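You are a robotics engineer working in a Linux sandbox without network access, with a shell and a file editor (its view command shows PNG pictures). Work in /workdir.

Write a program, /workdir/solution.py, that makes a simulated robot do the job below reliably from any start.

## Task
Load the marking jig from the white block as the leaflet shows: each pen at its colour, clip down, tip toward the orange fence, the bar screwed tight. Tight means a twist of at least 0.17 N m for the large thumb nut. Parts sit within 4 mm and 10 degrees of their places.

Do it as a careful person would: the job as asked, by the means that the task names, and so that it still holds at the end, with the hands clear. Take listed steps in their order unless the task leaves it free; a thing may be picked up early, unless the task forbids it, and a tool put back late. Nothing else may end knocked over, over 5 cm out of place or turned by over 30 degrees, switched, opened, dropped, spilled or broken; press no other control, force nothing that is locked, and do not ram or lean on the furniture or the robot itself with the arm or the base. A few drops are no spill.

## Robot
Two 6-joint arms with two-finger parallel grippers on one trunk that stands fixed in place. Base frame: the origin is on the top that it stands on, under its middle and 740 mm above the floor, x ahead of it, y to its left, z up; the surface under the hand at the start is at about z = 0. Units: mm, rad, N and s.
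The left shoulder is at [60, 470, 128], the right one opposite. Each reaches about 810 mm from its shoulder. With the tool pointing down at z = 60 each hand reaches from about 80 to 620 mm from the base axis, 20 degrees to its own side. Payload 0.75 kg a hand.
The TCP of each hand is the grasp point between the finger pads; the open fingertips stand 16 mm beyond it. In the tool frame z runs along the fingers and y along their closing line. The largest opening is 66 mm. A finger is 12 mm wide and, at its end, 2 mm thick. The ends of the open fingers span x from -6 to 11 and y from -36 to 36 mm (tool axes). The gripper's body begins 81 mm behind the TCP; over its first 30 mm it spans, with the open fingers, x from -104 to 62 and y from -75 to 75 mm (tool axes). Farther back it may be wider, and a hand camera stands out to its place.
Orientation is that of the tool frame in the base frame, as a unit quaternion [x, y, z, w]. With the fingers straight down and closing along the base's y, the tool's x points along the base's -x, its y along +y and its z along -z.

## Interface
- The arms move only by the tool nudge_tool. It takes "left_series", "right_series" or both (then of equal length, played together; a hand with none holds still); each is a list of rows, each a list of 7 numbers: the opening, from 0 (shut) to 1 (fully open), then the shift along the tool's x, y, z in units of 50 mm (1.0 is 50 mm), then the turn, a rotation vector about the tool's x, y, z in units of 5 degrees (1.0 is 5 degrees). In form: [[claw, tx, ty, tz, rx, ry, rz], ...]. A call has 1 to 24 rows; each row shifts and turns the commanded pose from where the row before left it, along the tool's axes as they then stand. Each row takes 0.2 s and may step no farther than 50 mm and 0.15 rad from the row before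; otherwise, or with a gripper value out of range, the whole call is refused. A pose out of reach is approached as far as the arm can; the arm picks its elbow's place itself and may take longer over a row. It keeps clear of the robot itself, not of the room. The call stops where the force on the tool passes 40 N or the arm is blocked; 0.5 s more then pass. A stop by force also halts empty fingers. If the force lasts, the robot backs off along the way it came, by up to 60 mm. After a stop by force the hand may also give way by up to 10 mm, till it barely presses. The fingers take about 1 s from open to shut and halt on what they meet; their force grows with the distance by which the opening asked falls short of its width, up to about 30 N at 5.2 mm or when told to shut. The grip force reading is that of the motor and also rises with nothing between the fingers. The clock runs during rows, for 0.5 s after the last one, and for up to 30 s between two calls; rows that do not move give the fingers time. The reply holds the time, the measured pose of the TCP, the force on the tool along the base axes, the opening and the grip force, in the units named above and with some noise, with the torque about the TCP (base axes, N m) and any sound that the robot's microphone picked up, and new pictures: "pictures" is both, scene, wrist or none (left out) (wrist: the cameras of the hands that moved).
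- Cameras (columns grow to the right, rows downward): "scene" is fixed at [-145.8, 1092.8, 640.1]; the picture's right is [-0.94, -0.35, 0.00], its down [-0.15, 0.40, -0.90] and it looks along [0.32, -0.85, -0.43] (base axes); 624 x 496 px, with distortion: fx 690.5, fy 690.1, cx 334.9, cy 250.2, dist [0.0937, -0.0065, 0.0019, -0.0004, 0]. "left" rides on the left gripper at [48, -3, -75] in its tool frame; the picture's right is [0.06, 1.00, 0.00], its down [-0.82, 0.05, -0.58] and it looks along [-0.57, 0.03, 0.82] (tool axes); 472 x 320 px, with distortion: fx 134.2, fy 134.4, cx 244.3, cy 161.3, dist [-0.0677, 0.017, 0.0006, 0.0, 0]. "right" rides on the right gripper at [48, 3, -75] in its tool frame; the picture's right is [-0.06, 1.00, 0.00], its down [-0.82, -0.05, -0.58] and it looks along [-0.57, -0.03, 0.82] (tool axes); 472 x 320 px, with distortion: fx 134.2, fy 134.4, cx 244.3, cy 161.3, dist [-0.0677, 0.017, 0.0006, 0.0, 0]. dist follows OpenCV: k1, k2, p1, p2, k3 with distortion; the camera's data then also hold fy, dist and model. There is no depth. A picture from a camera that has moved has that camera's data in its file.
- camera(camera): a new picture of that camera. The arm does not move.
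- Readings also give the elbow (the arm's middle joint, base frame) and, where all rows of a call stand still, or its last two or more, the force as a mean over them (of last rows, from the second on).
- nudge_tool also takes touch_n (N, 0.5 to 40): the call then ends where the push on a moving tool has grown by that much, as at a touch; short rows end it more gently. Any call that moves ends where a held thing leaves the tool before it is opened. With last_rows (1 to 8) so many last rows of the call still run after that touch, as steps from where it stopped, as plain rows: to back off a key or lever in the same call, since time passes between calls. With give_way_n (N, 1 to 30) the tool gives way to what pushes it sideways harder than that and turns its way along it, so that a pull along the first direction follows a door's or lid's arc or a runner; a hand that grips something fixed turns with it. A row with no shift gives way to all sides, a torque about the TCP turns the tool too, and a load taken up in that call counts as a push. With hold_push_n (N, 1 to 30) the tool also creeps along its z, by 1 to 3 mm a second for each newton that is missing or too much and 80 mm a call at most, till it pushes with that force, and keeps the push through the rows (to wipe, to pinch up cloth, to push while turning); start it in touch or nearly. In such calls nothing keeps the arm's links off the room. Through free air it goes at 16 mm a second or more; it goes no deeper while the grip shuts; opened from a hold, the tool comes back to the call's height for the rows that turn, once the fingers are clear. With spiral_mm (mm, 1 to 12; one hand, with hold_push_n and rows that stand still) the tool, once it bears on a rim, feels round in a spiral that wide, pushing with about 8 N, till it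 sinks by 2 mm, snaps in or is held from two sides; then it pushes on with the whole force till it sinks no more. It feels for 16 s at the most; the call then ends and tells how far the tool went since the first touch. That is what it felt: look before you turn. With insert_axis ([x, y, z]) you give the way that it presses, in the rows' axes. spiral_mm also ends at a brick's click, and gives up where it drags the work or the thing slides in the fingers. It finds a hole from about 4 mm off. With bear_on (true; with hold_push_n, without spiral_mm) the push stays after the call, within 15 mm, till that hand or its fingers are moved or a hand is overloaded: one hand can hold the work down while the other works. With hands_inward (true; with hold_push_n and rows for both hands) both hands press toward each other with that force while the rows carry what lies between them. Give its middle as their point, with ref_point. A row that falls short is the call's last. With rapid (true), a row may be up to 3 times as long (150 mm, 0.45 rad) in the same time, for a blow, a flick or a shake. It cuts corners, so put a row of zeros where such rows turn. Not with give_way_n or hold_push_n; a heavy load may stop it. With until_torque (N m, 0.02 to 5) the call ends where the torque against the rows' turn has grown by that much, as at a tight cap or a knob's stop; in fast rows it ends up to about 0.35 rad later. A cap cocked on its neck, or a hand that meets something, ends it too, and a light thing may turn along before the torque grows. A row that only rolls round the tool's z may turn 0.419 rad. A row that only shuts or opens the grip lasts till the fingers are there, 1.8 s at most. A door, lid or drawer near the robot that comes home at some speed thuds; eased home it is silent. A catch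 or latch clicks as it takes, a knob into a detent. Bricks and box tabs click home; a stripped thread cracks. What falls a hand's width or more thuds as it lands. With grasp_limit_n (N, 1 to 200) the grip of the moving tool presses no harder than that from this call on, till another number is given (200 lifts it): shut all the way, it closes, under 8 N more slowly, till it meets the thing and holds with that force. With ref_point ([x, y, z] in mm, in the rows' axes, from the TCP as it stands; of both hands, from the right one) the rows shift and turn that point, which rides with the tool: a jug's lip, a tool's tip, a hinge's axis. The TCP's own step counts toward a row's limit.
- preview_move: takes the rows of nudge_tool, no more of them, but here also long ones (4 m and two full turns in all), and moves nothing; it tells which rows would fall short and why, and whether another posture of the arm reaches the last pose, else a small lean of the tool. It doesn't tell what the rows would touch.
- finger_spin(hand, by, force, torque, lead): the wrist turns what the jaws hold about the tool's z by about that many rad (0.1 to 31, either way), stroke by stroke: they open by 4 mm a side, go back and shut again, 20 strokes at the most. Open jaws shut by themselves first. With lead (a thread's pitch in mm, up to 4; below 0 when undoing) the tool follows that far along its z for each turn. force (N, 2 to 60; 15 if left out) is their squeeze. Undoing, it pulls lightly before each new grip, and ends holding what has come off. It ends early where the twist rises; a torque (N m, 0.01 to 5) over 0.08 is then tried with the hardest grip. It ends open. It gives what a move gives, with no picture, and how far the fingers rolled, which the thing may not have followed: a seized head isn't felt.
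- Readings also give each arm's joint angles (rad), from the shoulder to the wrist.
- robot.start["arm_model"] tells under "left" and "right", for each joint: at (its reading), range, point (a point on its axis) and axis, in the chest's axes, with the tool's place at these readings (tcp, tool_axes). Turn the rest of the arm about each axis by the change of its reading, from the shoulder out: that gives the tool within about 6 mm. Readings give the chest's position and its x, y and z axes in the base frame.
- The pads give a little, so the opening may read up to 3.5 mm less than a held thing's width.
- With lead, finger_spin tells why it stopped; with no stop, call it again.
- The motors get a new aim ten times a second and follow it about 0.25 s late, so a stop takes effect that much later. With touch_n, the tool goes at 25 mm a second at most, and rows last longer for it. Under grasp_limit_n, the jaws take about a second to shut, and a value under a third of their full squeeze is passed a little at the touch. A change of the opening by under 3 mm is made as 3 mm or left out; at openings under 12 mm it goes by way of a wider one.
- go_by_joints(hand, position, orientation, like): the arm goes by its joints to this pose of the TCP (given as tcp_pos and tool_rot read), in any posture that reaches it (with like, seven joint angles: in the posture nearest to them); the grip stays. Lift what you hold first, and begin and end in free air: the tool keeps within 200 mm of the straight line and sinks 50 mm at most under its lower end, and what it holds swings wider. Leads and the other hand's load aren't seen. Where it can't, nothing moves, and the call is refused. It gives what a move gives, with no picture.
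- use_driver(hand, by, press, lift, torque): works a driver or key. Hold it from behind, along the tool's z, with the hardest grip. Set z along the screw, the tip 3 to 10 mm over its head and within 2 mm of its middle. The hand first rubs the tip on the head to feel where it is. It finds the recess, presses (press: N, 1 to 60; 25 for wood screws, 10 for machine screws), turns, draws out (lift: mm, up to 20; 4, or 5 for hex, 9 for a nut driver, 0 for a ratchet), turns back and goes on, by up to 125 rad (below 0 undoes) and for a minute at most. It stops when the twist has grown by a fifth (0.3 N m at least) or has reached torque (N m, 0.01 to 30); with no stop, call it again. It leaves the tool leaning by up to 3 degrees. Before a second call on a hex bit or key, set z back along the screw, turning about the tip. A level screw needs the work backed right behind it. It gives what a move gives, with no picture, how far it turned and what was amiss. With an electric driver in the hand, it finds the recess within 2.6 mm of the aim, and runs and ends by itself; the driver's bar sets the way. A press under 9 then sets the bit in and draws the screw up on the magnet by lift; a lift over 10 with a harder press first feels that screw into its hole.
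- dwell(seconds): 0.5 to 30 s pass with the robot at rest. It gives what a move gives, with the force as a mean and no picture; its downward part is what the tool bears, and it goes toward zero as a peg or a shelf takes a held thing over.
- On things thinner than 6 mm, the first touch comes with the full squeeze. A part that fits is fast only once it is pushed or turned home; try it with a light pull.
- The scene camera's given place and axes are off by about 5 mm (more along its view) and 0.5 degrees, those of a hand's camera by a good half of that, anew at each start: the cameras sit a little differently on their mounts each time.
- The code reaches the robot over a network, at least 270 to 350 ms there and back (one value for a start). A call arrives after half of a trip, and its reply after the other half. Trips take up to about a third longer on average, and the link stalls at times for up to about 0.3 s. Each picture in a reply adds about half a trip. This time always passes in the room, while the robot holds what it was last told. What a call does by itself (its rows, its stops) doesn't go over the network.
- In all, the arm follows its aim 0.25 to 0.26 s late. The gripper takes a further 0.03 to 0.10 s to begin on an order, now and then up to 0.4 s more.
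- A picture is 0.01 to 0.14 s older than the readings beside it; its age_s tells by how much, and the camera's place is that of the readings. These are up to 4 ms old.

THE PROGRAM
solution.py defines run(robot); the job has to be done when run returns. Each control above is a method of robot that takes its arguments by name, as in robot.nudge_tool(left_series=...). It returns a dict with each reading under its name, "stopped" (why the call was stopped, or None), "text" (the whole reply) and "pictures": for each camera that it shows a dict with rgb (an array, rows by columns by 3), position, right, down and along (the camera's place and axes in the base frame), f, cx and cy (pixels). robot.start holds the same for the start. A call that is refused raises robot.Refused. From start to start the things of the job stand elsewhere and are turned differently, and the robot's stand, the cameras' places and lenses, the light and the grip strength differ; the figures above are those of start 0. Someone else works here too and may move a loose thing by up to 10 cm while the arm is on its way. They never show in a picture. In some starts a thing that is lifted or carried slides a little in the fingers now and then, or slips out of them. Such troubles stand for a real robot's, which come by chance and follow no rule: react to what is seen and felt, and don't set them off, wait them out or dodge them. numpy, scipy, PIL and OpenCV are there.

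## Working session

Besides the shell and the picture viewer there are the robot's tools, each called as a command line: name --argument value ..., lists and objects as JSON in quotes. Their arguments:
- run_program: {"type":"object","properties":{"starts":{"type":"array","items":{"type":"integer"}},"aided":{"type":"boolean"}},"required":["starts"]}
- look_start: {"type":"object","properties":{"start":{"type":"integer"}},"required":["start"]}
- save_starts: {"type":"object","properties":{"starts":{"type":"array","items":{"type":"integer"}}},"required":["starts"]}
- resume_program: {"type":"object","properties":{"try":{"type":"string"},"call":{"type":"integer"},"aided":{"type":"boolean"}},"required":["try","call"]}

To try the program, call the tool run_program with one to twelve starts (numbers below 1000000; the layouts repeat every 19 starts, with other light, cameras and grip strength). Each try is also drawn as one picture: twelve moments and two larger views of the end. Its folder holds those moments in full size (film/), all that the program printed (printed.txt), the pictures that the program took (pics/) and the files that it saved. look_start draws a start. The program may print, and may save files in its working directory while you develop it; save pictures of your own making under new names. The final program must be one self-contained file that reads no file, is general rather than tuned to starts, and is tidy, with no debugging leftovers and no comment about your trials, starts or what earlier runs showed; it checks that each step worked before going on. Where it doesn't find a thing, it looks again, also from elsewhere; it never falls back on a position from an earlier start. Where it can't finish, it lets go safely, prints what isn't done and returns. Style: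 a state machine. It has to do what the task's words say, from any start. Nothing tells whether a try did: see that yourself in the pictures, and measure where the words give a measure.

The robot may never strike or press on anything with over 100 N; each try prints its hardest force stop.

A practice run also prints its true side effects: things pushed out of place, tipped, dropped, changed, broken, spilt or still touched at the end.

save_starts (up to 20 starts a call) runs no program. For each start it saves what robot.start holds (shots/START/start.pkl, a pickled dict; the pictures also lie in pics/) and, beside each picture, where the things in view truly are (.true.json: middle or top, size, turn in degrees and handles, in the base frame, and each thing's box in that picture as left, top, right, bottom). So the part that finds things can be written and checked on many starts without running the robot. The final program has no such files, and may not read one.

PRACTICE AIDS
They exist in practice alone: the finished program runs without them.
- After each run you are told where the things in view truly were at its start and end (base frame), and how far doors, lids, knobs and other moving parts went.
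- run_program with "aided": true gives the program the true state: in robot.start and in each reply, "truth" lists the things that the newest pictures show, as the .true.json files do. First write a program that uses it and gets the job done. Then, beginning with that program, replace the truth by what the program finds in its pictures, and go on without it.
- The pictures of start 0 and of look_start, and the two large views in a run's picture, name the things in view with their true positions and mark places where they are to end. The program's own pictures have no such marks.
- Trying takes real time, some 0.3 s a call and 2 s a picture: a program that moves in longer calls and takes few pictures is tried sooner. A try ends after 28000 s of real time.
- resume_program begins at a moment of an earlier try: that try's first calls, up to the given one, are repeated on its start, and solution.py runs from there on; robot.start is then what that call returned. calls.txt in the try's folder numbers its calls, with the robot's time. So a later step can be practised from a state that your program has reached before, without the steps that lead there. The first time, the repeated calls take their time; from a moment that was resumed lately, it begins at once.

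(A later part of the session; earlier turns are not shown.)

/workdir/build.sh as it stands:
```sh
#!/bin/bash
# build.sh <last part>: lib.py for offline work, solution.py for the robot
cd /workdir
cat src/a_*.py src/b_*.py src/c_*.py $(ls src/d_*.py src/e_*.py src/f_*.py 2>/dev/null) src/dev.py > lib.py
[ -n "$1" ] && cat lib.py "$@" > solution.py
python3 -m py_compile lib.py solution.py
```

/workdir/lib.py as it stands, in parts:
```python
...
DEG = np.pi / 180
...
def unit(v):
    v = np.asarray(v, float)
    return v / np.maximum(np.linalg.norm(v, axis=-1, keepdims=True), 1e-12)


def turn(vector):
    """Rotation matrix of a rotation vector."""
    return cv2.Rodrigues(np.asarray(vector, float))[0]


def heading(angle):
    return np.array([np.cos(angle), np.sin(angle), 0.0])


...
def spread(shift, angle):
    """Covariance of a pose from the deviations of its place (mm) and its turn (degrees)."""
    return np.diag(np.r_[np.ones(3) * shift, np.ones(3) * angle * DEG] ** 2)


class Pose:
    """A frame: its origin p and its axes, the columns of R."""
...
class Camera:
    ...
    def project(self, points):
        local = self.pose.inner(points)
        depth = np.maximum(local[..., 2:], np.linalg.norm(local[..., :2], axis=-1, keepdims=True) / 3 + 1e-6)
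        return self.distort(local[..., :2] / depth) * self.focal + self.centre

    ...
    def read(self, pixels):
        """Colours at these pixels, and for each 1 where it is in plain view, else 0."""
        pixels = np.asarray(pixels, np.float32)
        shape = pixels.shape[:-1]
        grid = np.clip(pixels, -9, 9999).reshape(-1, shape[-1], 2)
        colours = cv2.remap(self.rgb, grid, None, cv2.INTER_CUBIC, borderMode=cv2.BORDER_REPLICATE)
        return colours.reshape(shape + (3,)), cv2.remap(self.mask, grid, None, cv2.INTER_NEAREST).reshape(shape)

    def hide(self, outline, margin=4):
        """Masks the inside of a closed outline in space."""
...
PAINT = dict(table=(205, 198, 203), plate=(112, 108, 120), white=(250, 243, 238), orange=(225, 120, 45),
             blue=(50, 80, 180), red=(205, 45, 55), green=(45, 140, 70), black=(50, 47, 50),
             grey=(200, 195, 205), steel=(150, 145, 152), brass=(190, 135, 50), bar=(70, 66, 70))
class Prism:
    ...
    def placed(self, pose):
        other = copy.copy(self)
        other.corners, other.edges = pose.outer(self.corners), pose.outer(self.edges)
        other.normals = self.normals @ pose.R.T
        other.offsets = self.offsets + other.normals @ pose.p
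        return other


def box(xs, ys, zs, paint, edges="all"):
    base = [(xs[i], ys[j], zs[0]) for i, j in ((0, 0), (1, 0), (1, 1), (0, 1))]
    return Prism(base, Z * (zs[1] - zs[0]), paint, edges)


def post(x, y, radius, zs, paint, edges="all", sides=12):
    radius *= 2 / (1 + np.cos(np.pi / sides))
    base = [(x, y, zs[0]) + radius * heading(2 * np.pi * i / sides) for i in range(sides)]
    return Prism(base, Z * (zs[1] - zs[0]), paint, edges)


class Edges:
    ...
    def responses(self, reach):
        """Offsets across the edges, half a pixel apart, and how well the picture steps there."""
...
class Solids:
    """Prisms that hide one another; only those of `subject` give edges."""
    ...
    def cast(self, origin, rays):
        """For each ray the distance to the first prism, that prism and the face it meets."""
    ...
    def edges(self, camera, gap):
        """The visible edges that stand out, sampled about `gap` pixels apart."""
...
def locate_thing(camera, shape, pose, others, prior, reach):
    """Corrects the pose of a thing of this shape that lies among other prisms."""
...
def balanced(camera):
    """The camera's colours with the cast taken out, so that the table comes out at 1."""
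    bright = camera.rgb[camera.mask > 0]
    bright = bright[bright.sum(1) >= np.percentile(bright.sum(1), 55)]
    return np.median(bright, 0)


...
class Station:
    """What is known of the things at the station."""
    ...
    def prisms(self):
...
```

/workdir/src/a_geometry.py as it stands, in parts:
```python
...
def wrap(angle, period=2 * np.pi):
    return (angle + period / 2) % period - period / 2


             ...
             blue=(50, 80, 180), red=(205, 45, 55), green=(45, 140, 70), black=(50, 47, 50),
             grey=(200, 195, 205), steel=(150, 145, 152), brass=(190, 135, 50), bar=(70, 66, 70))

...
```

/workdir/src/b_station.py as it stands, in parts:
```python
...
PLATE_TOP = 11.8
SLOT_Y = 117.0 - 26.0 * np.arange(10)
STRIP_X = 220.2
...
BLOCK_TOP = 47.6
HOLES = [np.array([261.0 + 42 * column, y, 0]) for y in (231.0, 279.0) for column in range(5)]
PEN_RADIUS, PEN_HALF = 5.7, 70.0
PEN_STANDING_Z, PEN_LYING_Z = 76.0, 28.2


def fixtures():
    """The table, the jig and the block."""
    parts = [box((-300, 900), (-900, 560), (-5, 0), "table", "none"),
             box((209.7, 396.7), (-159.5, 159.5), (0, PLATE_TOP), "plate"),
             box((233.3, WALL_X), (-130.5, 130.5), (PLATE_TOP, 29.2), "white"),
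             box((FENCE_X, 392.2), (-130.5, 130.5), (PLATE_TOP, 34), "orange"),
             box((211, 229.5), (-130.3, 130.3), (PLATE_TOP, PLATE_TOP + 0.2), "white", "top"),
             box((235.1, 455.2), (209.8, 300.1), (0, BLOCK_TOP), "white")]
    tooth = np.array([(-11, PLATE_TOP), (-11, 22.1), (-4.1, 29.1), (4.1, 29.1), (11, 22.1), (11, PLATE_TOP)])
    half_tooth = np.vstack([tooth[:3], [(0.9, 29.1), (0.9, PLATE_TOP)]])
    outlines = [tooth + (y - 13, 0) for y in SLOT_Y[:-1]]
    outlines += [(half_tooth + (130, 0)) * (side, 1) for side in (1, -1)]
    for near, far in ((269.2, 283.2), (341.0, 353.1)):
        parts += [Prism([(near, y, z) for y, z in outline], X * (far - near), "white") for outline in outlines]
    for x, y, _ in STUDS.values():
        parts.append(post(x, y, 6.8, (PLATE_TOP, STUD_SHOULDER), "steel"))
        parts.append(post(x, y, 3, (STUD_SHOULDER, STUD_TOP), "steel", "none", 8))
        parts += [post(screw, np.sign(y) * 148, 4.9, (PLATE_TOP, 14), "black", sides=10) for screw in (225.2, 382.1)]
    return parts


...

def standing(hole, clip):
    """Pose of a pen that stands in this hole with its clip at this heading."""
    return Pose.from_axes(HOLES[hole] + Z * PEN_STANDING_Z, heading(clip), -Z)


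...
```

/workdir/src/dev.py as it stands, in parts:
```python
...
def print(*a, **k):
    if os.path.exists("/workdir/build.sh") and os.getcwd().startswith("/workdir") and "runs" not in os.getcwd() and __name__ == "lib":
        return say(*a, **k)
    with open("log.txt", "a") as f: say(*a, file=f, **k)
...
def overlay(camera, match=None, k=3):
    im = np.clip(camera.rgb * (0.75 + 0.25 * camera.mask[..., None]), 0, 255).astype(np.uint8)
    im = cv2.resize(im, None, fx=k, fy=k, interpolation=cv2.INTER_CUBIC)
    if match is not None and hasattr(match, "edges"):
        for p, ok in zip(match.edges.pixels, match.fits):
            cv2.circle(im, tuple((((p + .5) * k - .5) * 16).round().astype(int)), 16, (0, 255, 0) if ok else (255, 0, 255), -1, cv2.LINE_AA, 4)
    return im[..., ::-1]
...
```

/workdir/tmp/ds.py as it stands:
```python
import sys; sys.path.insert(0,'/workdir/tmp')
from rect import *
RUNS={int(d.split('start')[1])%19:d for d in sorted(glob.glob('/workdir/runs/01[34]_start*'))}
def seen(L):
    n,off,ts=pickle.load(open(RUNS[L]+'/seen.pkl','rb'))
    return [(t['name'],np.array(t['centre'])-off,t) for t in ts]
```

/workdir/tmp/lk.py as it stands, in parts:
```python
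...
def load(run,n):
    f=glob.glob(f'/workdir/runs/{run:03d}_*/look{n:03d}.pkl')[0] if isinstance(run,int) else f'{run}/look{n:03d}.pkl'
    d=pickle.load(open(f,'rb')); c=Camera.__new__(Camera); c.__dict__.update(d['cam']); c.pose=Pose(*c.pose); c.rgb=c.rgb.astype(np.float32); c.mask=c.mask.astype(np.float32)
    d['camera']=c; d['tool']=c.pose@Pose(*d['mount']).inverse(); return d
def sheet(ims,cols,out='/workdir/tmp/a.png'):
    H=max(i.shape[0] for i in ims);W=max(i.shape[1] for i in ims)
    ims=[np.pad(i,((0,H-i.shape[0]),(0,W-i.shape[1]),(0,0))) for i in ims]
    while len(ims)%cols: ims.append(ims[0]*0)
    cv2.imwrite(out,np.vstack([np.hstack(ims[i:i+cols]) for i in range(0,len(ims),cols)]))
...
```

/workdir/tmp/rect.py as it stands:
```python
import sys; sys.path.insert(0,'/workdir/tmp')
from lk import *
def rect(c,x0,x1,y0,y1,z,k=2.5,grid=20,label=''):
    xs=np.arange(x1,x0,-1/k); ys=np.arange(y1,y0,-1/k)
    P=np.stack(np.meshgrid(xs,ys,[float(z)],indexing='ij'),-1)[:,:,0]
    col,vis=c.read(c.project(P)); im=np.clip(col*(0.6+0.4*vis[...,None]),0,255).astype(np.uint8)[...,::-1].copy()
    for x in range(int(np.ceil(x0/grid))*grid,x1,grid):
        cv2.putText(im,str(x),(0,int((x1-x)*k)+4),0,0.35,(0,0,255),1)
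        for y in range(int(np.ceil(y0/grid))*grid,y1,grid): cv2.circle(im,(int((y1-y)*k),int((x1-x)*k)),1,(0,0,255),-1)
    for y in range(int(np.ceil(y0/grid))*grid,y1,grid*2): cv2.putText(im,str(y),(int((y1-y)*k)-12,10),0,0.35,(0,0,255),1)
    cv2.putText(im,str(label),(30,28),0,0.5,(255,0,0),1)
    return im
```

View /workdir/tmp/a.png

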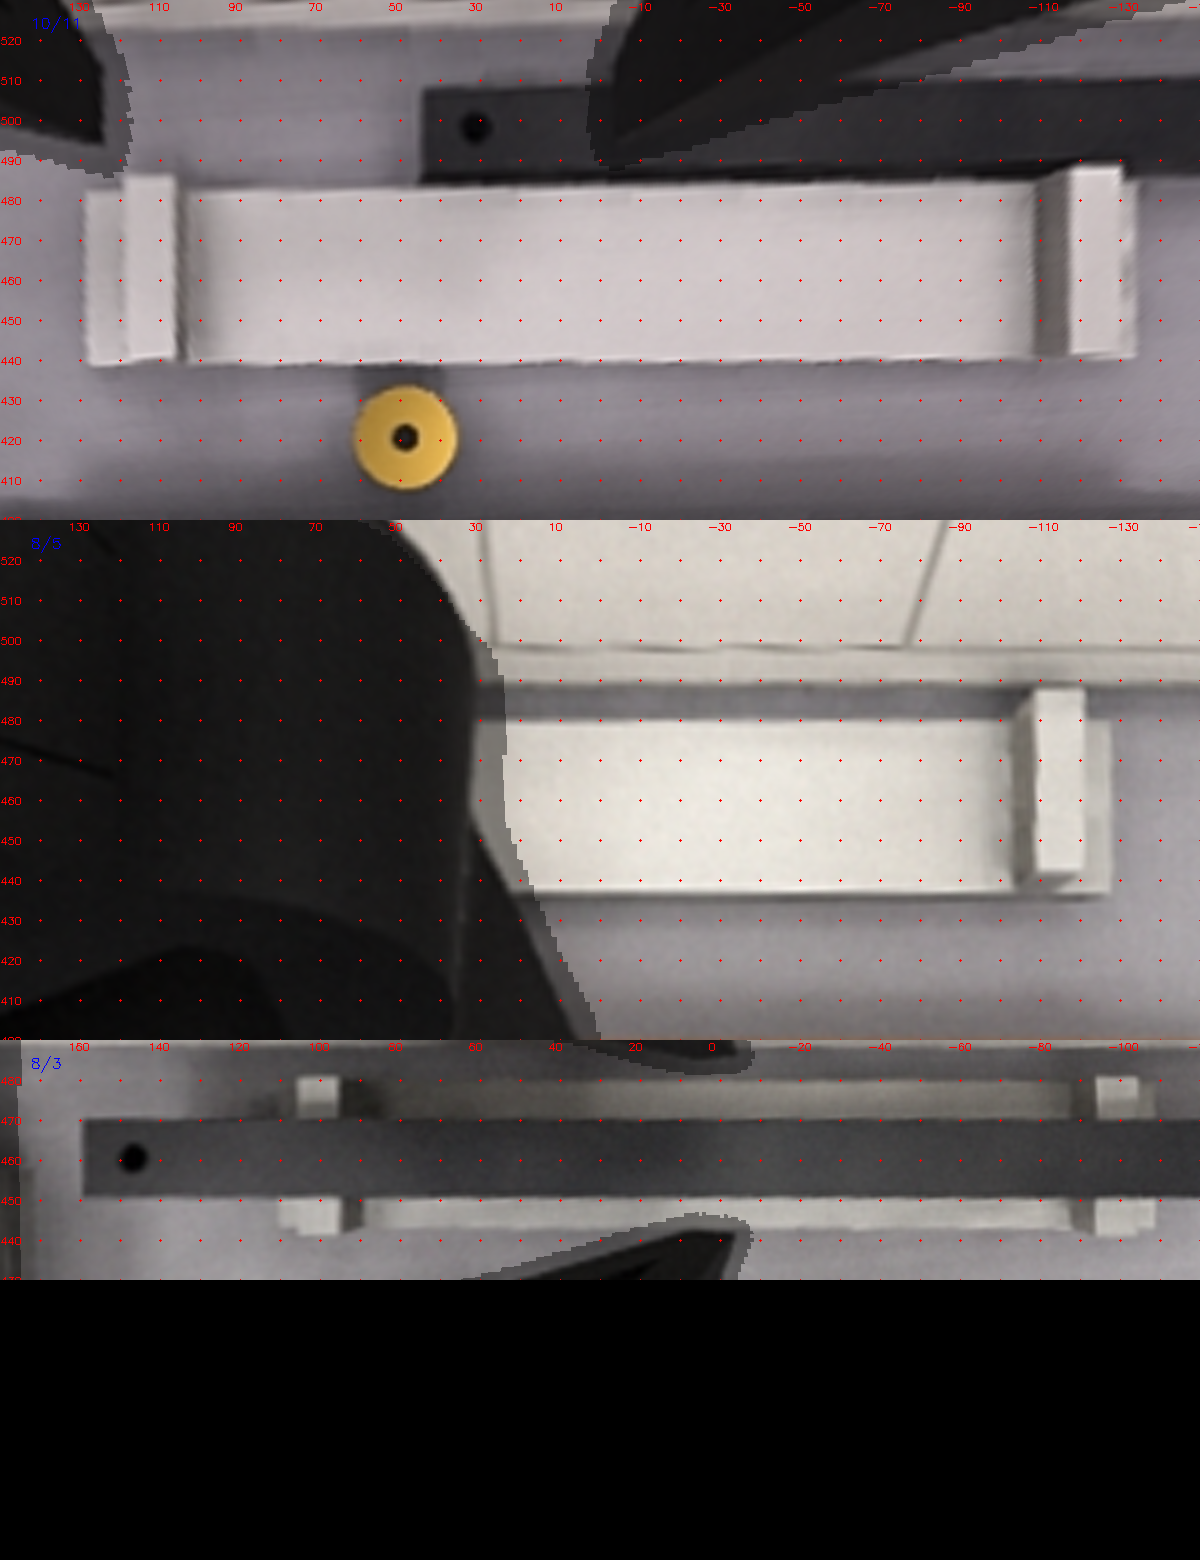

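```bash
cd /workdir && cat > tmp/p3.py <<'E'
import sys; sys.path.insert(0,'/workdir/tmp')
from ds import *
PAINT['yellow']=(230,185,25)
names='rx0 rx1 ry rz gy0 gy1 gz hx0 hx1 hy0 hy1 hz ty0 ty1'.split()
th=np.array([438.5,482.5,130,5,104,116,16,245,355,-239,-199,8,-301,-286.])
def model(t):
    rx0,rx1,ry,rz,gy0,gy1,gz,hx0,hx1,hy0,hy1,hz,ty0,ty1=t
    return [box((rx0,rx1),(-ry,ry),(0,rz),'white'),box((rx0,rx1),(gy0,gy1),(rz,gz),'white'),box((rx0,rx1),(-gy1,-gy0),(rz,gz),'white'),
            box((hx0,hx1),(hy0,hy1),(0,hz),'white'),box((60,480),(ty0,ty1),(0,0.1),'yellow','top')]
S=Station(); S.stock=dict(enumerate(['red','blue','black','blue','green','blue','green','grey','red','grey']))
cams=[]
for L in RUNS:
    bar=[(p,t) for n,p,t in seen(L) if 'bar' in n][0]
    pose=Pose(bar[0],turn(Z*bar[1]['yaw']*DEG))
    for n in (1,2,3,5,6,7,8,9,10,11):
        c=load(RUNS[L],n)['camera']
        for p in [box((-162,162),(-12,12),(-6,7),'bar').placed(pose)]+[post(p[0],p[1],14,(0,p[2]+9),'brass') for nm,p,t in seen(L) if 'nut' in nm]:
            px=c.project(p.corners).astype(np.float32); c.hide(p.corners[cv2.convexHull(px,returnPoints=False)[:,0]],2)
        cams.append((L,c))
for it in range(3):
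    sol=Solids(model(th),S.prisms()); A=[];b=[];Ls=[]
    dl=[Solids(model(th+0.1*e)).lines-sol.lines for e in np.eye(len(th))]
    for L,c in cams:
        e=sol.edges(c,4)
        if len(e.points)<5: continue
        s0,sp=sol.lines[:,0],sol.lines[:,1]-sol.lines[:,0]
        sh=np.clip(((e.points[:,None]-s0)*sp).sum(2)/(sp*sp).sum(1),0,1)
        li=np.linalg.norm(s0+sh[...,None]*sp-e.points[:,None],axis=2).argmin(1); sh=sh[np.arange(len(li)),li][:,None]
        J=np.stack([((c.project(e.points+d[li,0]*(1-sh)+d[li,1]*sh)-e.pixels)*e.across).sum(1)/0.1 for d in dl],1)
        off,r=e.responses(2.5); k=r.argmax(1); ok=(k>0)&(k<len(off)-1)&(r.max(1)>5); k=np.clip(k,1,len(off)-2); rows=np.arange(len(k))
        a_,b_,c_=r[rows,k-1],r[rows,k],r[rows,k+1]; m=off[k]+0.25*(a_-c_)/np.minimum(a_-2*b_+c_,-1e-6)
        A.append(J[ok]);b.append(m[ok]);Ls+= [L]*ok.sum()
    A=np.vstack(A);b=np.concatenate(b);Ls=np.array(Ls);d=np.zeros(len(th))
    def solve(A,b):
        d=np.zeros(len(th))
        for _ in range(6):
            w=1/(1+((b-A@d)/0.4)**2); d=np.linalg.solve((A.T*w)@A+np.eye(len(th))*.5,(A.T*w)@b)
        return d
    d=solve(A,b); th=th+d; print(dict(zip(names,th.round(1))),len(b),np.median(abs(b-A@d)))
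for L in sorted(RUNS): print(L,solve(A[Ls==L],b[Ls==L]).round(1))
E
python3 tmp/p3.py | sed 's/np.float64//g'
```

```text
{'rx0': (438.2), 'rx1': (482.0), 'ry': (129.8), 'rz': (5.2), 'gy0': (104.1), 'gy1': (115.8), 'gz': (15.4), 'hx0': (245.3), 'hx1': (354.9), 'hy0': (-239.6), 'hy1': (-200.0), 'hz': (7.5), 'ty0': (-305.1), 'ty1': (-290.0)} 11935 0.18478713039012895
{'rx0': (438.2), 'rx1': (481.9), 'ry': (129.8), 'rz': (5.3), 'gy0': (104.2), 'gy1': (115.8), 'gz': (15.2), 'hx0': (245.3), 'hx1': (354.9), 'hy0': (-239.6), 'hy1': (-200.1), 'hz': (7.5), 'ty0': (-307.1), 'ty1': (-291.8)} 13006 0.1934140164347124
{'rx0': (438.1), 'rx1': (481.9), 'ry': (129.8), 'rz': (5.3), 'gy0': (104.2), 'gy1': (115.8), 'gz': (15.2), 'hx0': (245.3), 'hx1': (354.9), 'hy0': (-239.6), 'hy1': (-200.1), 'hz': (7.5), 'ty0': (-307.3), 'ty1': (-291.9)} 13094 0.20646563557393702
0 [-0.3 -0.  -0.  -0.2 -0.3  0.1  0.1 -0.   0.4 -0.3 -0.1 -0.2 -0.4 -0.3]
1 [ 0.   0.2 -0.1  0.1  0.1 -0.1  0.3  0.4 -0.2  0.  -0.   0.  -0.5 -0.2]
2 [ 0.1 -0.   0.1 -0.5  0.2  0.2 -0.4 -0.1  0.   0.3  0.1  0.2  0.2 -0.1]
3 [-0.1  0.1  0.  -0.1  0.2 -0.1 -0.2  0.1 -0.2  0.2  0.1  0.2  0.1 -0. ]
4 [-0.1 -0.4 -0.4  0.3 -0.1 -0.2 -0.   0.  -0.1  0.1  0.   0.  -0.4 -0. ]
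5 [-0.1  0.1  0.1 -0.5 -0.1 -0.2  0.2  0.   0.7  0.2  0.   0.1  0.2 -0.3]
6 [ 0.1 -0.   0.3 -0.2 -0.1  0.1 -0.1  0.  -0.2  0.   0.1  0.2 -0.3 -0.3]
7 [-0.3  0.1 -0.1  0.   0.2  0.1  0.  -0.1 -0.1  0.1  0.  -0.1  0.3  0.2]
8 [ 0.1 -0.   0.2  0.   0.2  0.6 -0.4  0.4 -0.1  0.2 -0.   0.2 -0.6 -0.6]
9 [ 0.1  0.1  0.   0.  -0.1  0.  -0.   0.  -0.  -0.1 -0.  -0.2 -0.3 -0.3]
10 [-0.   0.4 -0.1  0.4 -0.2 -0.1  0.5  0.3 -0.   0.  -0.1 -0.  -0.2  0. ]
11 [ 0.2 -0.1  0.1 -0.   0.  -0.3 -0.1  0.3 -0.   0.   0.1  0.3 -0.5 -0. ]
12 [ 0.  -0.  -0.2  0.4 -0.2 -0.1 -0.2 -0.2  0.4 -0.5 -0.1 -0.1 -0.4 -0.2]
13 [-0.2  0.2 -0.2 -0.1  0.2  0.   0.  -0.2 -0.1  0.   0.   0.2 -0.4  0.2]
14 [-0.1 -0.1  0.   0.1 -0.   0.  -0.1 -0.  -0.1 -0.1 -0.1 -0.2 -0.4 -0.1]
15 [-0.3 -0.2  0.2  0.4  0.1  0.2  0.2 -0.1  0.   0.   0.1  0.2  0.   0.1]
16 [-0.1 -0.3 -0.2  0.3  0.   0.  -0.1  0.1 -0.1 -0.3 -0.  -0.  -0.6 -0.6]
17 [-0.3  0.2  0.2  0.  -0.   0.  -0.   0.2 -0.   0.7  0.   0.3  0.1  0.1]
18 [-0.2  0.3  0.1  0.   0.1 -0.   0.2 -0.2 -0.1 -0.   0.1  0.3  0.2 -0.1]
```

```bash
cd /workdir && cat > tmp/p4.py <<'E'
import sys; sys.path.insert(0,'/workdir/tmp')
from ds import *
import matplotlib
E
python3 tmp/p4.py 2>&1 | tail -1; cat > tmp/p4.py <<'E'
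import sys; sys.path.insert(0,'/workdir/tmp')
from ds import *
S=Station(); sol=Solids(S.prisms())
out={k:[] for k in ('nut','tape','fence','bar','plate')}
for L in RUNS:
    for n in (1,2,3,5,6,7,8,9,10,11):
        c=load(RUNS[L],n)['camera']; w=balanced(c)
        sets=[('tape',np.array([(x,-299.7,0) for x in range(100,450,40)])) for _ in range(1)]+[('fence',np.array([(388,y,34) for y in range(-100,100,25)])),('plate',np.array([(312,y,12) for y in range(-100,100,25)]))]
        for nm,p,t in seen(L):
            if 'nut' in nm: sets.append(('nut',np.array([p+Z*7+7.5*heading(a) for a in np.arange(8)*np.pi/4])))
            else: sets.append(('bar',np.array([p+Z*6+k*heading(t['yaw']*DEG) for k in range(-100,100,25)])))
        for k,P in sets:
            col,vis=c.read(c.project(P)); far=sol.cast(c.pose.p,unit(P-c.pose.p))[0]
            ok=(vis>0)&(far>np.linalg.norm(P-c.pose.p,axis=1)-3)
            if ok.sum()>=5: out[k].append(np.median(col[ok],0)/w)
for k,v in out.items():
    v=np.array(v); f=np.c_[v[:,0],v[:,1]/v[:,0],v[:,2]/v[:,0],(v[:,1]-v[:,2])/(v[:,0]-v[:,2]+1e-3)]
    print(k,len(v)); print(np.percentile(f,[0,2,10,50,90,98,100],axis=0).T)
E
python3 tmp/p4.py
```

```text
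ModuleNotFoundError: No module named 'matplotlib'
nut 203
[[0.6  0.62 0.68 0.84 1.15 1.31 1.5 ]
 [0.76 0.77 0.78 0.81 0.88 1.02 1.09]
 [0.29 0.3  0.32 0.37 0.5  0.68 0.95]
 [0.62 0.65 0.66 0.7  0.78 1.06 2.71]]
tape 107
[[0.96 0.97 0.99 1.1  1.19 1.24 1.25]
 [0.83 0.84 0.85 0.86 0.89 0.92 1.04]
 [0.14 0.16 0.17 0.21 0.29 0.34 0.37]
 [0.79 0.8  0.81 0.82 0.84 0.89 1.05]]
fence 138
[[0.8  0.81 0.85 0.97 1.08 1.17 1.19]
 [0.59 0.6  0.61 0.65 0.68 0.7  0.7 ]
 [0.25 0.25 0.27 0.33 0.39 0.42 0.43]
 [0.42 0.44 0.46 0.48 0.49 0.51 0.52]]
bar 123
[[  0.21   0.22   0.23   0.28   0.32   0.35   0.37]
 [  0.93   0.94   0.97   1.     1.02   1.04   1.05]
 [  0.92   0.93   0.95   1.03   1.07   1.09   1.09]
 [-27.67  -6.1   -0.05   0.82   1.54   5.89  12.78]]
plate 119
[[0.39 0.4  0.45 0.53 0.6  0.64 0.66]
 [0.96 1.   1.02 1.03 1.04 1.05 1.08]
 [1.02 1.05 1.07 1.1  1.13 1.14 1.17]
 [0.43 0.52 0.59 0.71 0.81 0.96 2.68]]
```

```bash
cd /workdir && python3 - <<'E'
s=open('src/a_geometry.py').read()
s=s.replace("brass=(190, 135, 50), bar=(70, 66, 70))","brass=(175, 135, 62), bar=(60, 58, 62), hole=(12, 12, 12),\n             yellow=(228, 185, 42))")
open('src/a_geometry.py','w').write(s)
s=open('src/b_station.py').read()
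s=s.replace('''    """The table, the jig and the block."""''','''    """The table with its tape, the jig, the block, the bar's rest and the nuts' tray."""''')
s=s.replace('''             box((235.1, 455.2), (209.8, 300.1), (0, BLOCK_TOP), "white")]''','''             box((235.1, 455.2), (209.8, 300.1), (0, BLOCK_TOP), "white"),
             box((40, 500), TAPE_Y, (0, 0.1), "yellow", "top"),
             box((245.3, 354.9), (-239.6, -200.1), (0, 7.7), "white"),
             box((438.1, 481.9), (-129.8, 129.8), (0, 5.5), "white")]
    parts += [box((438.1, 481.9), (y - 5.8, y + 5.8), (5.5, 15.6), "white") for y in (110, -110)]
    parts += [post(x, -220, 2.2, (7.7, 20), "steel", "none", 6) for x in (270, 330)]''')
s=s.replace('''PEN_STANDING_Z, PEN_LYING_Z = 76.0, 28.2
''','''PEN_STANDING_Z, PEN_LYING_Z = 76.0, 27.4
PEN_SHOULDER_Z = 134.0
TAPE_Y = (-307.4, -292.0)
''')
s=s.replace('''def standing(''','''# The bar about its middle, with y along it; the nut about its middle, with its collar towards -z.
BAR = [box((-10, 10), (-160, 160), (-6, 6), "bar")] + [post(0, y, 3.5, (6, 6.1), "hole", "top", 8) for y in (147, -147)]
NUT = [post(0, 0, 12.3, (-3.5, 7.5), "brass", sides=16), post(0, 0, 8.3, (-7.5, -3.5), "brass"),
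       post(0, 0, 3, (-7.6, 7.6), "hole", sides=8)]


def standing(''')
open('src/b_station.py','w').write(s)
E
cat > src/d_sight.py <<'E'


# ----------------------------------------------------------------------------- seeing the loose things

class Plan:
    """A picture laid flat on a level plane, as balanced colours in cells that run along x and y."""

    def __init__(self, camera, z, xs, ys, cell):
        self.cell = cell
        self.points = np.stack(np.meshgrid(np.arange(*xs, cell), np.arange(*ys, cell), [z], indexing="ij"), -1)[:, :, 0]
        colours, self.visible = camera.read(camera.project(self.points))
        self.colours = np.maximum(colours / balanced(camera), 0.01).astype(np.float32)

    def mean(self, values, inner, outer):
        """Mean of the values in a ring about each cell."""
        steps = np.arange(-int(outer / self.cell), int(outer / self.cell) + 1) * self.cell
        radii = np.hypot(steps[:, None], steps)
        ring = ((radii >= inner) & (radii <= outer)).astype(np.float32)
        return cv2.filter2D(values.astype(np.float32), -1, ring / ring.sum())

    def stripe(self, values, length, width):
        """Score and pose (y along it) of the stripe of this size that stands out most from what lies around it."""
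        size = int(np.hypot(*values.shape))
        middle, best = np.array(values.shape) / 2, (-np.inf, None)
        signed = ((values - 0.3) * self.visible).astype(np.float32)
        for yaw in np.arange(-90, 90, 2) * DEG:
            axes = turn(Z * yaw)[:2, :2]
            warp = np.c_[axes, middle - axes @ (size / 2, size / 2)][::-1][:, [1, 0, 2]]
            turned = cv2.warpAffine(signed, warp, (size, size), flags=cv2.INTER_LINEAR | cv2.WARP_INVERSE_MAP)
            inside, around = (cv2.blur(turned, (int(length / self.cell + more) | 1, int(width / self.cell + more) | 1))
                              for more in (0, 8))
            score = 1.7 * inside - around
            cell = np.array(np.unravel_index(score.argmax(), score.shape))
            if score.max() > best[0]:
                offset = (middle + axes @ (cell - size / 2)) * self.cell
                best = score.max(), Pose(self.points[0, 0] + np.r_[offset, 0], turn(Z * yaw))
        return best


def colour_name(colour, dark):
    """Name of a balanced colour; one without a tint is black below this brightness."""
    r, g, b = colour / colour.max()
    strengths = dict(red=r - max(g, b), green=g - max(r, b), blue=b - max(r, g))
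    name = max(strengths, key=strengths.get)
    return name if strengths[name] > 0.13 else "black" if colour.mean() < dark else "grey"


def plain_colour(camera, solids, points):
    """Median balanced colour of those points that are in plain view; None if they are few."""
    colours, visible = camera.read(camera.project(points))
    sight = points - camera.pose.p
    clear = (visible > 0) & (solids.cast(camera.pose.p, unit(sight))[0] > np.linalg.norm(sight, axis=1) - 4)
    return np.median(colours[clear], 0) / balanced(camera) if clear.sum() >= 10 else None


def strip_colour(camera, solids, slot):
    points = np.array([(STRIP_X + dx, SLOT_Y[slot] + dy, PLATE_TOP) for dx in (-3, 0, 3) for dy in (-5, -2, 2, 5)])
    colour = plain_colour(camera, solids, points)
    return None if colour is None else colour_name(colour, 0.6)


def barrel_colour(camera, solids, hole):
    facing = unit((camera.pose.p - HOLES[hole]) * (1, 1, 0))
    points = np.array([HOLES[hole] + Z * z + 5.2 * facing + side * np.cross(Z, facing)
                       for z in range(56, 126, 3) for side in (-2, 0, 2)])
    colour = plain_colour(camera, solids, points)
    return colour


def pen_top(camera, hole):
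    """Middle of a standing pen's shoulder and heading of its clip, seen from right above; None if there is no pen."""
    x, y, _ = HOLES[hole]
    plan = Plan(camera, PEN_SHOULDER_Z, (x - 16, x + 16), (y - 16, y + 16), 0.25)
    shade = plan.colours.mean(-1)
    block = np.percentile(shade, 60)
    score = (plan.mean(shade, 6.4, 7.4) - plan.mean(shade, 4.4, 5.4)) / block
    score[np.hypot(*np.moveaxis(plan.points[..., :2] - (x, y), -1, 0)) > 7] = 0
    if score.max() < 0.35:
        return None
    middle = plan.points[np.unravel_index(score.argmax(), score.shape)]
    angles = np.arange(360) * DEG
    ring = np.array([[middle + radius * heading(angle) for angle in angles] for radius in np.arange(7.2, 9.1, 0.3)])
    profile = camera.read(camera.project(ring))[0].mean((0, 2))
    profile = gaussian_filter1d(profile, 4, mode="wrap")
    dip = np.minimum(np.roll(profile, 22), np.roll(profile, -22)) / profile - 1
    clip = angles[dip.argmax()]
    rival = dip[np.abs(wrap(angles - clip)) > 35 * DEG].max()
    return middle, clip, dip.max(), rival, score.max()


def rough_nuts(camera):
    """Places of the brass-coloured spots of a nut's size, the clearest first."""
    plan = Plan(camera, 12, (-60, 505), (-420, 420), 2.0)
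    r, g, b = np.moveaxis(plan.colours, -1, 0)
    hue = (g - b) / np.maximum(r - b, 0.01)
    brass = (r - b > 0.3 * r) & (r > 0.25) & (hue > 0.58) & (hue < 1.2) & (plan.visible > 0)
    below = camera.pose.p + (plan.points - camera.pose.p) * camera.pose.p[2] / (camera.pose.p[2] - 12)
    on_tape = brass & (np.abs(below[..., 1] - np.mean(TAPE_Y)) < 12)
    if on_tape.any():
        brass &= ~on_tape | (hue < max(np.median(hue[on_tape]), 0.8) - 0.05)
    score, places = plan.mean(brass, 0, 12), []
    while score.max() > 0.42:
        place = plan.points[np.unravel_index(score.argmax(), score.shape)]
        distances = np.linalg.norm(plan.points - place, axis=-1)
        places.append((plan.points[brass & (distances < 17)].mean(0), score.max()))
        score[distances < 24] = 0
    return places


def rough_bar(camera):
    """Pose of the long dark stripe in the picture; None if there is none."""
    plan = Plan(camera, 20, (130, 560), (-440, 330), 3.0)
    dark = np.clip((0.52 - plan.colours.max(-1)) / 0.15, 0, 1)
    return plan.stripe(dark, 320, 20)
E
./build.sh; cat > tmp/p5.py <<'E'
import sys; sys.path.insert(0,'/workdir/tmp')
from ds import *
YAW=[-6, 8, 5, 20, -18, -14, 12, -9, 0, 16]
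for s in (3,5,14,2):
    r=[pen_top(load(f'/workdir/runs/012_start{s}',3+5*h)['camera'],h) for h in range(10)]
    print(s,np.array([wrap(x[1]-(180+YAW[h])*DEG)/DEG if x else np.nan for h,x in enumerate(r)]))
    print('  dip',np.array([x[2] for x in r if x]),'rival',np.array([x[3] for x in r if x]),'ring',np.array([x[4] for x in r if x]))
    print('  c',np.array([x[0][:2]-HOLES[h][:2] for h,x in enumerate(r) if x]).T)
for L in sorted(RUNS):
    nuts=[p for n,p,t in seen(L) if 'nut' in n]; bar=[(p,t) for n,p,t in seen(L) if 'bar' in n][0]
    line=f'{L}: '
    for n in (5,6,7,8):
        c=load(RUNS[L],n)['camera']
        line+=f' [{n}] '+' '.join(f'{np.argmin([np.linalg.norm(p-q) for q in nuts])}:{min(np.linalg.norm((p-q)[:2]) for q in nuts):.0f}({s:.2f})' for p,s in rough_nuts(c))
    for n in (6,8):
        t=time.time(); s,pose=rough_bar(load(RUNS[L],n)['camera'])
        line+=f' | bar {s:.2f} {(pose.p-bar[0])[:2].round()} {wrap(np.arctan2(pose.R[1,1],pose.R[0,1])-bar[1]["yaw"]*DEG,np.pi)/DEG:.0f}'
    print(line, f'{time.time()-t:.2f}s')
E
python3 tmp/p5.py
```

```text
3 [ 0.  0.  1. -2.  0.  1.  0.  0.  0.  2.]
  dip [0.53 0.23 0.75 0.45 0.28 0.55 0.46 0.55 0.41 0.61] rival [0.15 0.07 0.06 0.03 0.04 0.09 0.06 0.07 0.08 0.06] ring [0.59 0.62 0.67 0.65 0.68 0.63 0.63 0.65 0.68 0.71]
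  c [[ 0.    0.    0.    0.    0.25  0.   -0.25 -0.75  0.    0.  ]
 [ 0.25  0.25  0.    0.    0.    0.25  0.25  0.    0.25  0.  ]]
5 [-173.    0.   -1. -179.    0.    0.    2.    2.    3.    1.]
  dip [0.13 0.21 0.16 0.03 0.4  0.28 0.16 0.24 0.22 0.35] rival [0.1  0.05 0.01 0.03 0.01 0.07 0.07 0.1  0.11 0.13] ring [0.54 0.58 0.61 0.59 0.59 0.61 0.59 0.6  0.62 0.59]
  c [[-0.25  0.    0.    0.    0.    0.   -0.25  0.    0.    0.  ]
 [ 0.25  0.25  0.    0.    0.    0.25  0.    0.25  0.25  0.  ]]
14 [  2.  -2.  -1. -33.   1.   1.  -1.   1.  -1.   1.]
  dip [0.18 0.09 0.21 0.06 0.2  0.17 0.16 0.31 0.15 0.18] rival [0.08 0.02 0.03 0.03 0.02 0.1  0.04 0.05 0.03 0.06] ring [0.63 0.59 0.62 0.61 0.65 0.65 0.65 0.65 0.7  0.67]
  c [[ 0.    0.    0.   -0.25  0.   -0.25 -0.25  0.    0.25  0.  ]
 [ 0.25  0.25  0.    0.25  0.    0.25  0.    0.    0.25  0.  ]]
2 [ 1. -2.  1. -1.  2.  2.  1.  3.  2.  3.]
  dip [0.23 0.44 0.22 0.24 0.44 0.44 0.33 0.45 0.41 0.65] rival [0.09 0.05 0.04 0.05 0.03 0.07 0.04 0.08 0.09 0.06] ring [0.68 0.57 0.63 0.65 0.68 0.65 0.63 0.67 0.69 0.69]
  c [[ 0.    0.    0.    0.    0.   -0.25 -0.25 -0.25  0.    0.  ]
 [ 0.25  0.    0.25  0.    0.    0.25  0.    0.25  0.    0.  ]]
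0:  [5] 1:1(0.99) [6] 0:3(0.97) [7] 0:2(0.99) 1:1(0.98) [8] 0:0(0.99) | bar 1.03 [ 1. -2.] 0 | bar 0.96 [1. 2.] 0 0.17s
1:  [5] 1:2(0.98) [6] 0:3(0.98) [7] 0:3(1.00) 1:2(0.98) [8] 0:1(0.99) | bar 0.95 [ 0. -4.] 0 | bar 0.86 [0. 2.] 0 0.18s
2:  [5] 0:2(0.99) 1:3(0.96) [6]  [7] 1:2(1.00) 0:2(1.00) [8]  | bar 1.01 [ 0. -4.] 0 | bar 0.93 [0. 2.] 0 0.18s
3:  [5] 1:2(0.96) 0:6(0.56) [6] 0:6(0.57) [7] 0:4(0.99) 1:2(0.98) [8] 0:1(1.00) | bar 0.97 [ 0. -4.] 0 | bar 0.92 [0. 2.] 0 0.18s
4:  [5] 1:5(1.00) 0:3(0.96) [6]  [7] 0:2(0.99) 1:3(0.97) [8]  | bar 0.90 [ 1. -2.] -1 | bar 0.93 [-2.  6.] -1 0.18s
5:  [5] 1:1(1.00) [6] 0:1(0.98) [7] 1:1(1.00) 0:1(0.99) [8] 0:0(0.96) | bar 0.83 [ 0. -3.] 1 | bar 0.85 [-0.  0.] 1 0.18s
6:  [5] 0:1(1.00) 1:2(0.97) [6]  [7] 1:0(1.00) 0:2(0.98) [8]  | bar 0.96 [ 2. -2.] -1 | bar 0.94 [2. 4.] -1 0.18s
7:  [5] 0:2(0.99) 1:2(0.98) [6]  [7] 1:2(0.99) 0:2(0.98) [8]  | bar 0.89 [ 2. -4.] 0 | bar 0.90 [1. 2.] 0 0.18s
8:  [5] 1:5(0.97) [6] 0:7(0.98) [7] 0:4(1.00) 1:0(0.96) 0:65(0.61) 0:16(0.50) [8] 0:1(0.98) | bar 0.89 [-1. -6.] 1 | bar 0.77 [-1. -9.] 1 0.18s
9:  [5] 1:8(0.97) 0:2(0.96) [6]  [7] 1:2(0.99) 0:1(0.97) [8]  | bar 0.99 [ 0. -4.] 0 | bar 0.97 [0. 2.] 0 0.18s
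10:  [5] 0:1(0.98) 1:2(0.92) [6] 1:0(0.98) [7] 0:2(0.98) [8] 1:2(0.98) | bar 0.92 [-8.  6.] 0 | bar 0.92 [-8. -6.] 0 0.18s
11:  [5] 0:1(0.96) [6] 1:3(0.98) [7] 1:1(0.98) 0:3(0.96) [8] 1:0(0.95) | bar 0.93 [ 0. -4.] 0 | bar 0.94 [0. 2.] 0 0.19s
12:  [5] 0:1(0.97) 1:2(0.84) [6]  [7] 0:2(0.97) 0:456(0.86) 1:474(0.84) 1:5(0.51) [8]  | bar 0.97 [ 2. -2.] 1 | bar 0.91 [2. 0.] 1 0.19s
13:  [5] 1:1(0.99) 1:140(0.55) [6] 0:0(0.97) [7] 0:2(1.00) 1:2(0.97) [8] 0:0(0.98) | bar 0.93 [ 0. -4.] 0 | bar 0.97 [0. 2.] 0 0.18s
14:  [5] 1:8(0.99) 0:2(0.96) [6]  [7] 1:3(1.00) 0:2(0.92) [8]  | bar 1.03 [ 0. -4.] 0 | bar 0.93 [0. 2.] 0 0.18s
15:  [5] 0:2(1.00) 1:3(0.99) [6]  [7] 0:1(1.00) 1:3(0.98) [8]  | bar 0.94 [-1.  1.] 0 | bar 0.88 [0. 7.] 0 0.18s
16:  [5] 1:3(0.99) 0:7(0.82) [6]  [7] 1:2(0.99) 0:3(0.99) [8] 0:1(0.96) | bar 0.86 [-1.  4.] -2 | bar 0.82 [-0.  4.] 0 0.18s
17:  [5]  [6] 0:2(0.96) 1:2(0.81) [7] 0:0(0.99) 1:2(0.84) [8] 0:0(0.98) 1:1(0.73) | bar 0.99 [ 0. -4.] 0 | bar 0.84 [3. 2.] 0 0.19s
18:  [5] 0:1(0.98) 1:2(0.98) [6]  [7] 0:1(0.99) 1:1(0.98) [8]  | bar 0.92 [ 0. -4.] 0 | bar 0.82 [3. 2.] 0 0.19s
```

```bash
cd /workdir && cat > tmp/p6.py <<'E'
import sys; sys.path.insert(0,'/workdir/tmp')
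from ds import *
S=Station(); stock=['red','blue','black','blue','green','blue','green','grey','red','grey']
strip=['blue']*3+['red']*2+['green']*2+['black','grey','grey']
S.stock=dict.fromkeys(range(10),'grey'); sol=Solids(S.prisms())
for L in sorted(RUNS):
    c=load(RUNS[L],3)['camera']
    ok=[strip_colour(c,sol,k) for k in range(10)]==strip
    pts=lambda slot: np.array([(STRIP_X + dx, SLOT_Y[slot] + dy, PLATE_TOP) for dx in (-3, 0, 3) for dy in (-5, -2, 2, 5)])
    line=f'{L} strip {ok} '+str(np.array([plain_colour(c,sol,pts(k)).mean() for k in (7,8,9)]))
    for n in (3,4):
        c=load(RUNS[L],n)['camera']
        cols=[barrel_colour(c,sol,h) for h in range(10)]
        line+=f' [{n}] '+''.join('-' if x is None else '.' if colour_name(x,0.4)==stock[h] else 'X' for h,x in enumerate(cols))
        line+=' '+' '.join('----' if cols[h] is None else f'{cols[h].mean():.2f}' for h in (2,7,9))
    print(line)
for s in (3,5,14,2):
    order=[1,3,5,0,8,4,6,7,9,2]; S.stock=dict.fromkeys(range(10),'grey')
    line=''
    for i,h in enumerate(order):
        c=load(f'/workdir/runs/012_start{s}',53+6*i)['camera']; x=barrel_colour(c,Solids(S.prisms()),h); del S.stock[h]
        line+=f' {stock[h]}:{colour_name(x,0.4)[:3]} {x.mean():.2f}'
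    print(s,line)
E
python3 tmp/p6.py
```

```text
0 strip True [0.26 0.84 0.89] [3] ..---..--- ---- ---- ---- [4] ..-....... ---- 0.56 0.57
1 strip True [0.26 0.87 0.91] [3] ..---...-- ---- 0.55 ---- [4] ..-....... ---- 0.56 0.58
2 strip True [0.23 0.74 0.75] [3] ..---...-- ---- 0.54 ---- [4] ..-....... ---- 0.56 0.60
3 strip True [0.22 0.83 0.88] [3] ..---...-- ---- 0.53 ---- [4] ..-....... ---- 0.55 0.55
4 strip True [0.26 0.79 0.8 ] [3] ..---...-- ---- 0.55 ---- [4] ..-....... ---- 0.56 0.58
5 strip True [0.25 0.84 0.85] [3] ..---..--- ---- ---- ---- [4] ..-....... ---- 0.54 0.57
6 strip True [0.21 0.8  0.86] [3] ..---...-- ---- 0.50 ---- [4] ..-....... ---- 0.54 0.57
7 strip True [0.27 0.88 0.92] [3] ..---..--- ---- ---- ---- [4] ..-....... ---- 0.58 0.60
8 strip True [0.26 0.91 0.95] [3] ..---...-- ---- 0.59 ---- [4] ..-....... ---- 0.58 0.59
9 strip True [0.3  0.92 0.97] [3] ..---..--- ---- ---- ---- [4] ..-....... ---- 0.57 0.59
10 strip True [0.25 0.82 0.84] [3] ..---...-- ---- 0.55 ---- [4] ..-....... ---- 0.53 0.56
11 strip True [0.29 0.89 0.94] [3] ..---..--- ---- ---- ---- [4] ..-....... ---- 0.55 0.58
12 strip True [0.23 0.85 0.88] [3] ..---...-- ---- 0.59 ---- [4] ..-....... ---- 0.60 0.62
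13 strip True [0.27 0.88 0.93] [3] ..---X.--- ---- ---- ---- [4] ..-....... ---- 0.57 0.61
14 strip True [0.27 0.89 0.93] [3] ..---...-- ---- 0.50 ---- [4] ..-....... ---- 0.58 0.59
15 strip True [0.26 0.87 0.93] [3] ..---..--- ---- ---- ---- [4] ..-....... ---- 0.56 0.58
16 strip True [0.24 0.82 0.87] [3] ..---..--- ---- ---- ---- [4] ..-....... ---- 0.57 0.60
17 strip True [0.24 0.82 0.87] [3] ..---..--- ---- ---- ---- [4] ..-....... ---- 0.55 0.57
18 strip True [0.26 0.85 0.9 ] [3] ..---...-- ---- 0.62 ---- [4] ..-....... ---- 0.56 0.58
3  blue:blu 0.25 blue:blu 0.25 blue:blu 0.26 red:red 0.25 red:red 0.29 green:gre 0.20 green:gre 0.21 grey:gre 0.52 grey:gre 0.63 black:bla 0.12
5  blue:blu 0.26 blue:blu 0.26 blue:blu 0.26 red:red 0.26 red:red 0.30 green:gre 0.23 green:gre 0.22 grey:gre 0.60 grey:gre 0.61 black:bla 0.12
14  blue:blu 0.27 blue:blu 0.26 blue:blu 0.28 red:red 0.28 red:red 0.33 green:gre 0.22 green:gre 0.23 grey:gre 0.59 grey:gre 0.67 black:bla 0.11
2  blue:blu 0.24 blue:blu 0.23 blue:blu 0.25 red:red 0.26 red:red 0.27 green:gre 0.19 green:gre 0.20 grey:gre 0.54 grey:gre 0.65 black:bla 0.09
```

```bash
cd /workdir && cat > tmp/p7.py <<'E'
import sys; sys.path.insert(0,'/workdir/tmp')
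from ds import *
S=Station(); S.stock=dict(enumerate(['red','blue','black','blue','green','blue','green','grey','red','grey']))
others=S.prisms(); ims=[]
for L in sorted(RUNS):
    bar=[(p,t) for n,p,t in seen(L) if 'bar' in n][0]
    line=f'{L}'
    for n in (6,8,9):
        c=load(RUNS[L],n)['camera']; t=time.time()
        if n==6: s,pose=rough_bar(c); prior=spread((7,7,8),(3,4,2))
        else: prior=m.cov*2+spread(0.7,0.2)
        pose,m=locate_thing(c,BAR,pose,others,prior,10 if n==6 else 0)
        line+=f' | {(pose.p-bar[0]).round(1)} y{wrap(np.arctan2(pose.R[1,1],pose.R[0,1])-bar[1]["yaw"]*DEG,np.pi)/DEG:.1f} p{pose.R[2,1]/DEG:.1f} r{pose.R[2,0]/DEG:.1f} n{m.count} g{m.good:.2f}'
        if n==8 and L in (4,5,8,10,16,12): ims.append(overlay(c,m,3)[150:480,550:1250])
    print(line,bar[1]['tilt'],f'{time.time()-t:.2f}')
sheet(ims,2)
E
python3 tmp/p7.py
```

```text
0 | [ 2.   0.2 -5.1] y-0.4 p-1.2 r7.7 n126 g0.96 | [ 0.7  0.1 -1.1] y0.0 p0.2 r8.8 n125 g0.99 | [ 1.3  0.7 -2.8] y-0.0 p0.5 r1.6 n104 g1.00 0 0.08
1 | [ 0.8 -0.  -3.5] y-0.3 p-1.0 r5.5 n124 g0.97 | [ 0.1  0.1 -1.3] y-0.0 p0.0 r5.9 n73 g0.90 | [ 0.5  0.3 -0.3] y-0.1 p-0.2 r6.4 n125 g0.98 0 0.08
2 | [ 0.9 -0.7 -2.8] y-0.2 p-0.5 r5.0 n124 g0.96 | [-0.1  0.4 -1.7] y-0.2 p-0.2 r9.9 n104 g0.94 | [ 0.7  1.4 -3.1] y-0.0 p0.1 r4.1 n105 g1.00 0 0.08
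3 | [ 0.9 -0.9 -3.3] y-0.2 p-0.3 r7.4 n125 g0.90 | [ 0.3  0.5 -1.5] y-0.1 p-0.0 r9.8 n98 g0.96 | [ 1.2  0.9 -1.5] y0.0 p0.0 r8.9 n126 g0.99 0 0.09
4 | [ 0.6 -2.9 -5.2] y-0.5 p4.3 r3.1 n100 g0.96 | [-0.3 -0.8 -1.6] y-0.2 p5.2 r5.8 n127 g0.98 | [-0.1 -0.3 -0.3] y-0.2 p5.2 r6.4 n121 g1.00 5 0.08
5 | [ 1.8 -4.7  1.5] y-0.4 p2.7 r2.3 n138 g0.55 | [ 0.4 -1.8 -1.7] y0.5 p0.2 r-0.1 n80 g0.88 | [ 0.5 -0.8 -1.7] y0.4 p0.1 r-0.3 n119 g0.70 1 0.08
6 | [ 0.8 -0.4 -4. ] y-0.5 p-0.8 r6.3 n124 g0.92 | [-0.1  0.7 -1.5] y-0.3 p-0.1 r8.6 n112 g0.96 | [ 0.5  0.8 -1.3] y-0.2 p-0.1 r7.9 n125 g0.85 0 0.08
7 | [ 0.6 -0.5 -4.5] y-0.8 p-0.8 r2.9 n82 g0.95 | [ 0.1  0.2 -1.8] y-0.5 p0.2 r3.6 n77 g0.87 | [ 0.6 -0.  -0.2] y-0.5 p-0.0 r2.4 n104 g1.00 0 0.14
8 | [-0.2 -1.4  1.3] y0.4 p-1.8 r1.4 n122 g0.98 | [-0.3  0.7 -1.1] y-0.0 p-3.4 r0.6 n72 g0.86 | [ 0.2  0.6 -0.4] y0.0 p-3.5 r0.5 n122 g0.64 3 0.08
9 | [ 0.7 -0.3 -3.1] y-0.3 p-0.8 r5.2 n124 g1.00 | [ 0.1  0.5 -1.6] y-0.1 p-0.1 r9.4 n99 g0.95 | [ 0.6  0.2 -0.7] y-0.1 p-0.2 r8.6 n128 g1.00 0 0.09
10 | [-4.9  2.   7.6] y1.4 p2.6 r-0.7 n63 g0.84 | [-0.5  0.  -1.2] y0.2 p0.1 r-1.1 n75 g0.96 | [-0.6 -0.6 -1.5] y0.5 p0.7 r-1.2 n120 g0.91 0 0.09
11 | [ 1.5 -0.4 -5.5] y-0.6 p-1.2 r8.7 n114 g0.95 | [ 0.4 -0.3 -1.3] y-0.0 p0.3 r10.1 n122 g0.93 | [ 1.2  0.1 -2. ] y-0.0 p0.3 r10.2 n127 g1.00 0 0.08
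12 | [ 3.2 -3.5 -8.7] y-0.5 p-1.8 r3.4 n97 g0.96 | [ 0.3 -0.3 -1.7] y0.4 p0.2 r5.3 n79 g0.96 | [ 0.8 -0.3 -1.8] y0.2 p0.1 r5.2 n66 g1.00 0 0.08
13 | [ 1.4 -0.2 -4.9] y-0.4 p-1.0 r8.5 n119 g0.94 | [ 0.4  0.5 -1.4] y-0.0 p0.1 r9.0 n108 g0.96 | [ 1.1  0.7 -2. ] y-0.0 p0.1 r8.4 n126 g0.97 0 0.09
14 | [ 0.8 -0.5 -3.4] y-0.3 p-0.7 r4.2 n124 g1.00 | [-0.1 -0.2 -1.3] y0.0 p0.2 r4.8 n74 g0.88 | [ 0.4 -0.1 -0.2] y-0.0 p-0.1 r5.9 n125 g0.98 0 0.08
15 | [ 0.5  0.3 -2.2] y0.2 p-0.7 r6.4 n128 g0.99 | [ 0.6  0.5 -1.2] y0.4 p-0.2 r6.2 n118 g0.96 | [ 0.6  0.4 -0.4] y0.5 p-0.4 r6.8 n175 g0.98 0 0.13
16 | [ 2.5  0.2 -8.5] y-0.9 p0.4 r2.7 n115 g0.91 | [ 0.3 -0.1 -2. ] y0.2 p3.4 r6.2 n73 g0.85 | [ 0.2 -0.  -1.2] y0.4 p3.2 r3.0 n177 g0.85 3 0.12
17 | [ 0.7 -0.6 -2.9] y-0.2 p-0.6 r4.5 n124 g0.97 | [-0.2 -0.1 -1.1] y-0.0 p0.1 r5.1 n73 g0.88 | [ 0.5 -0.  -0.1] y-0.0 p-0.1 r5.6 n126 g0.99 0 0.08
18 | [ 1.1 -0.3 -4.8] y-0.5 p-1.0 r8.0 n116 g0.91 | [ 0.5  0.1 -1.6] y0.0 p0.2 r8.7 n121 g0.92 | [ 1.   0.4 -1.4] y-0.0 p0.1 r8.5 n126 g0.97 0 0.08
```

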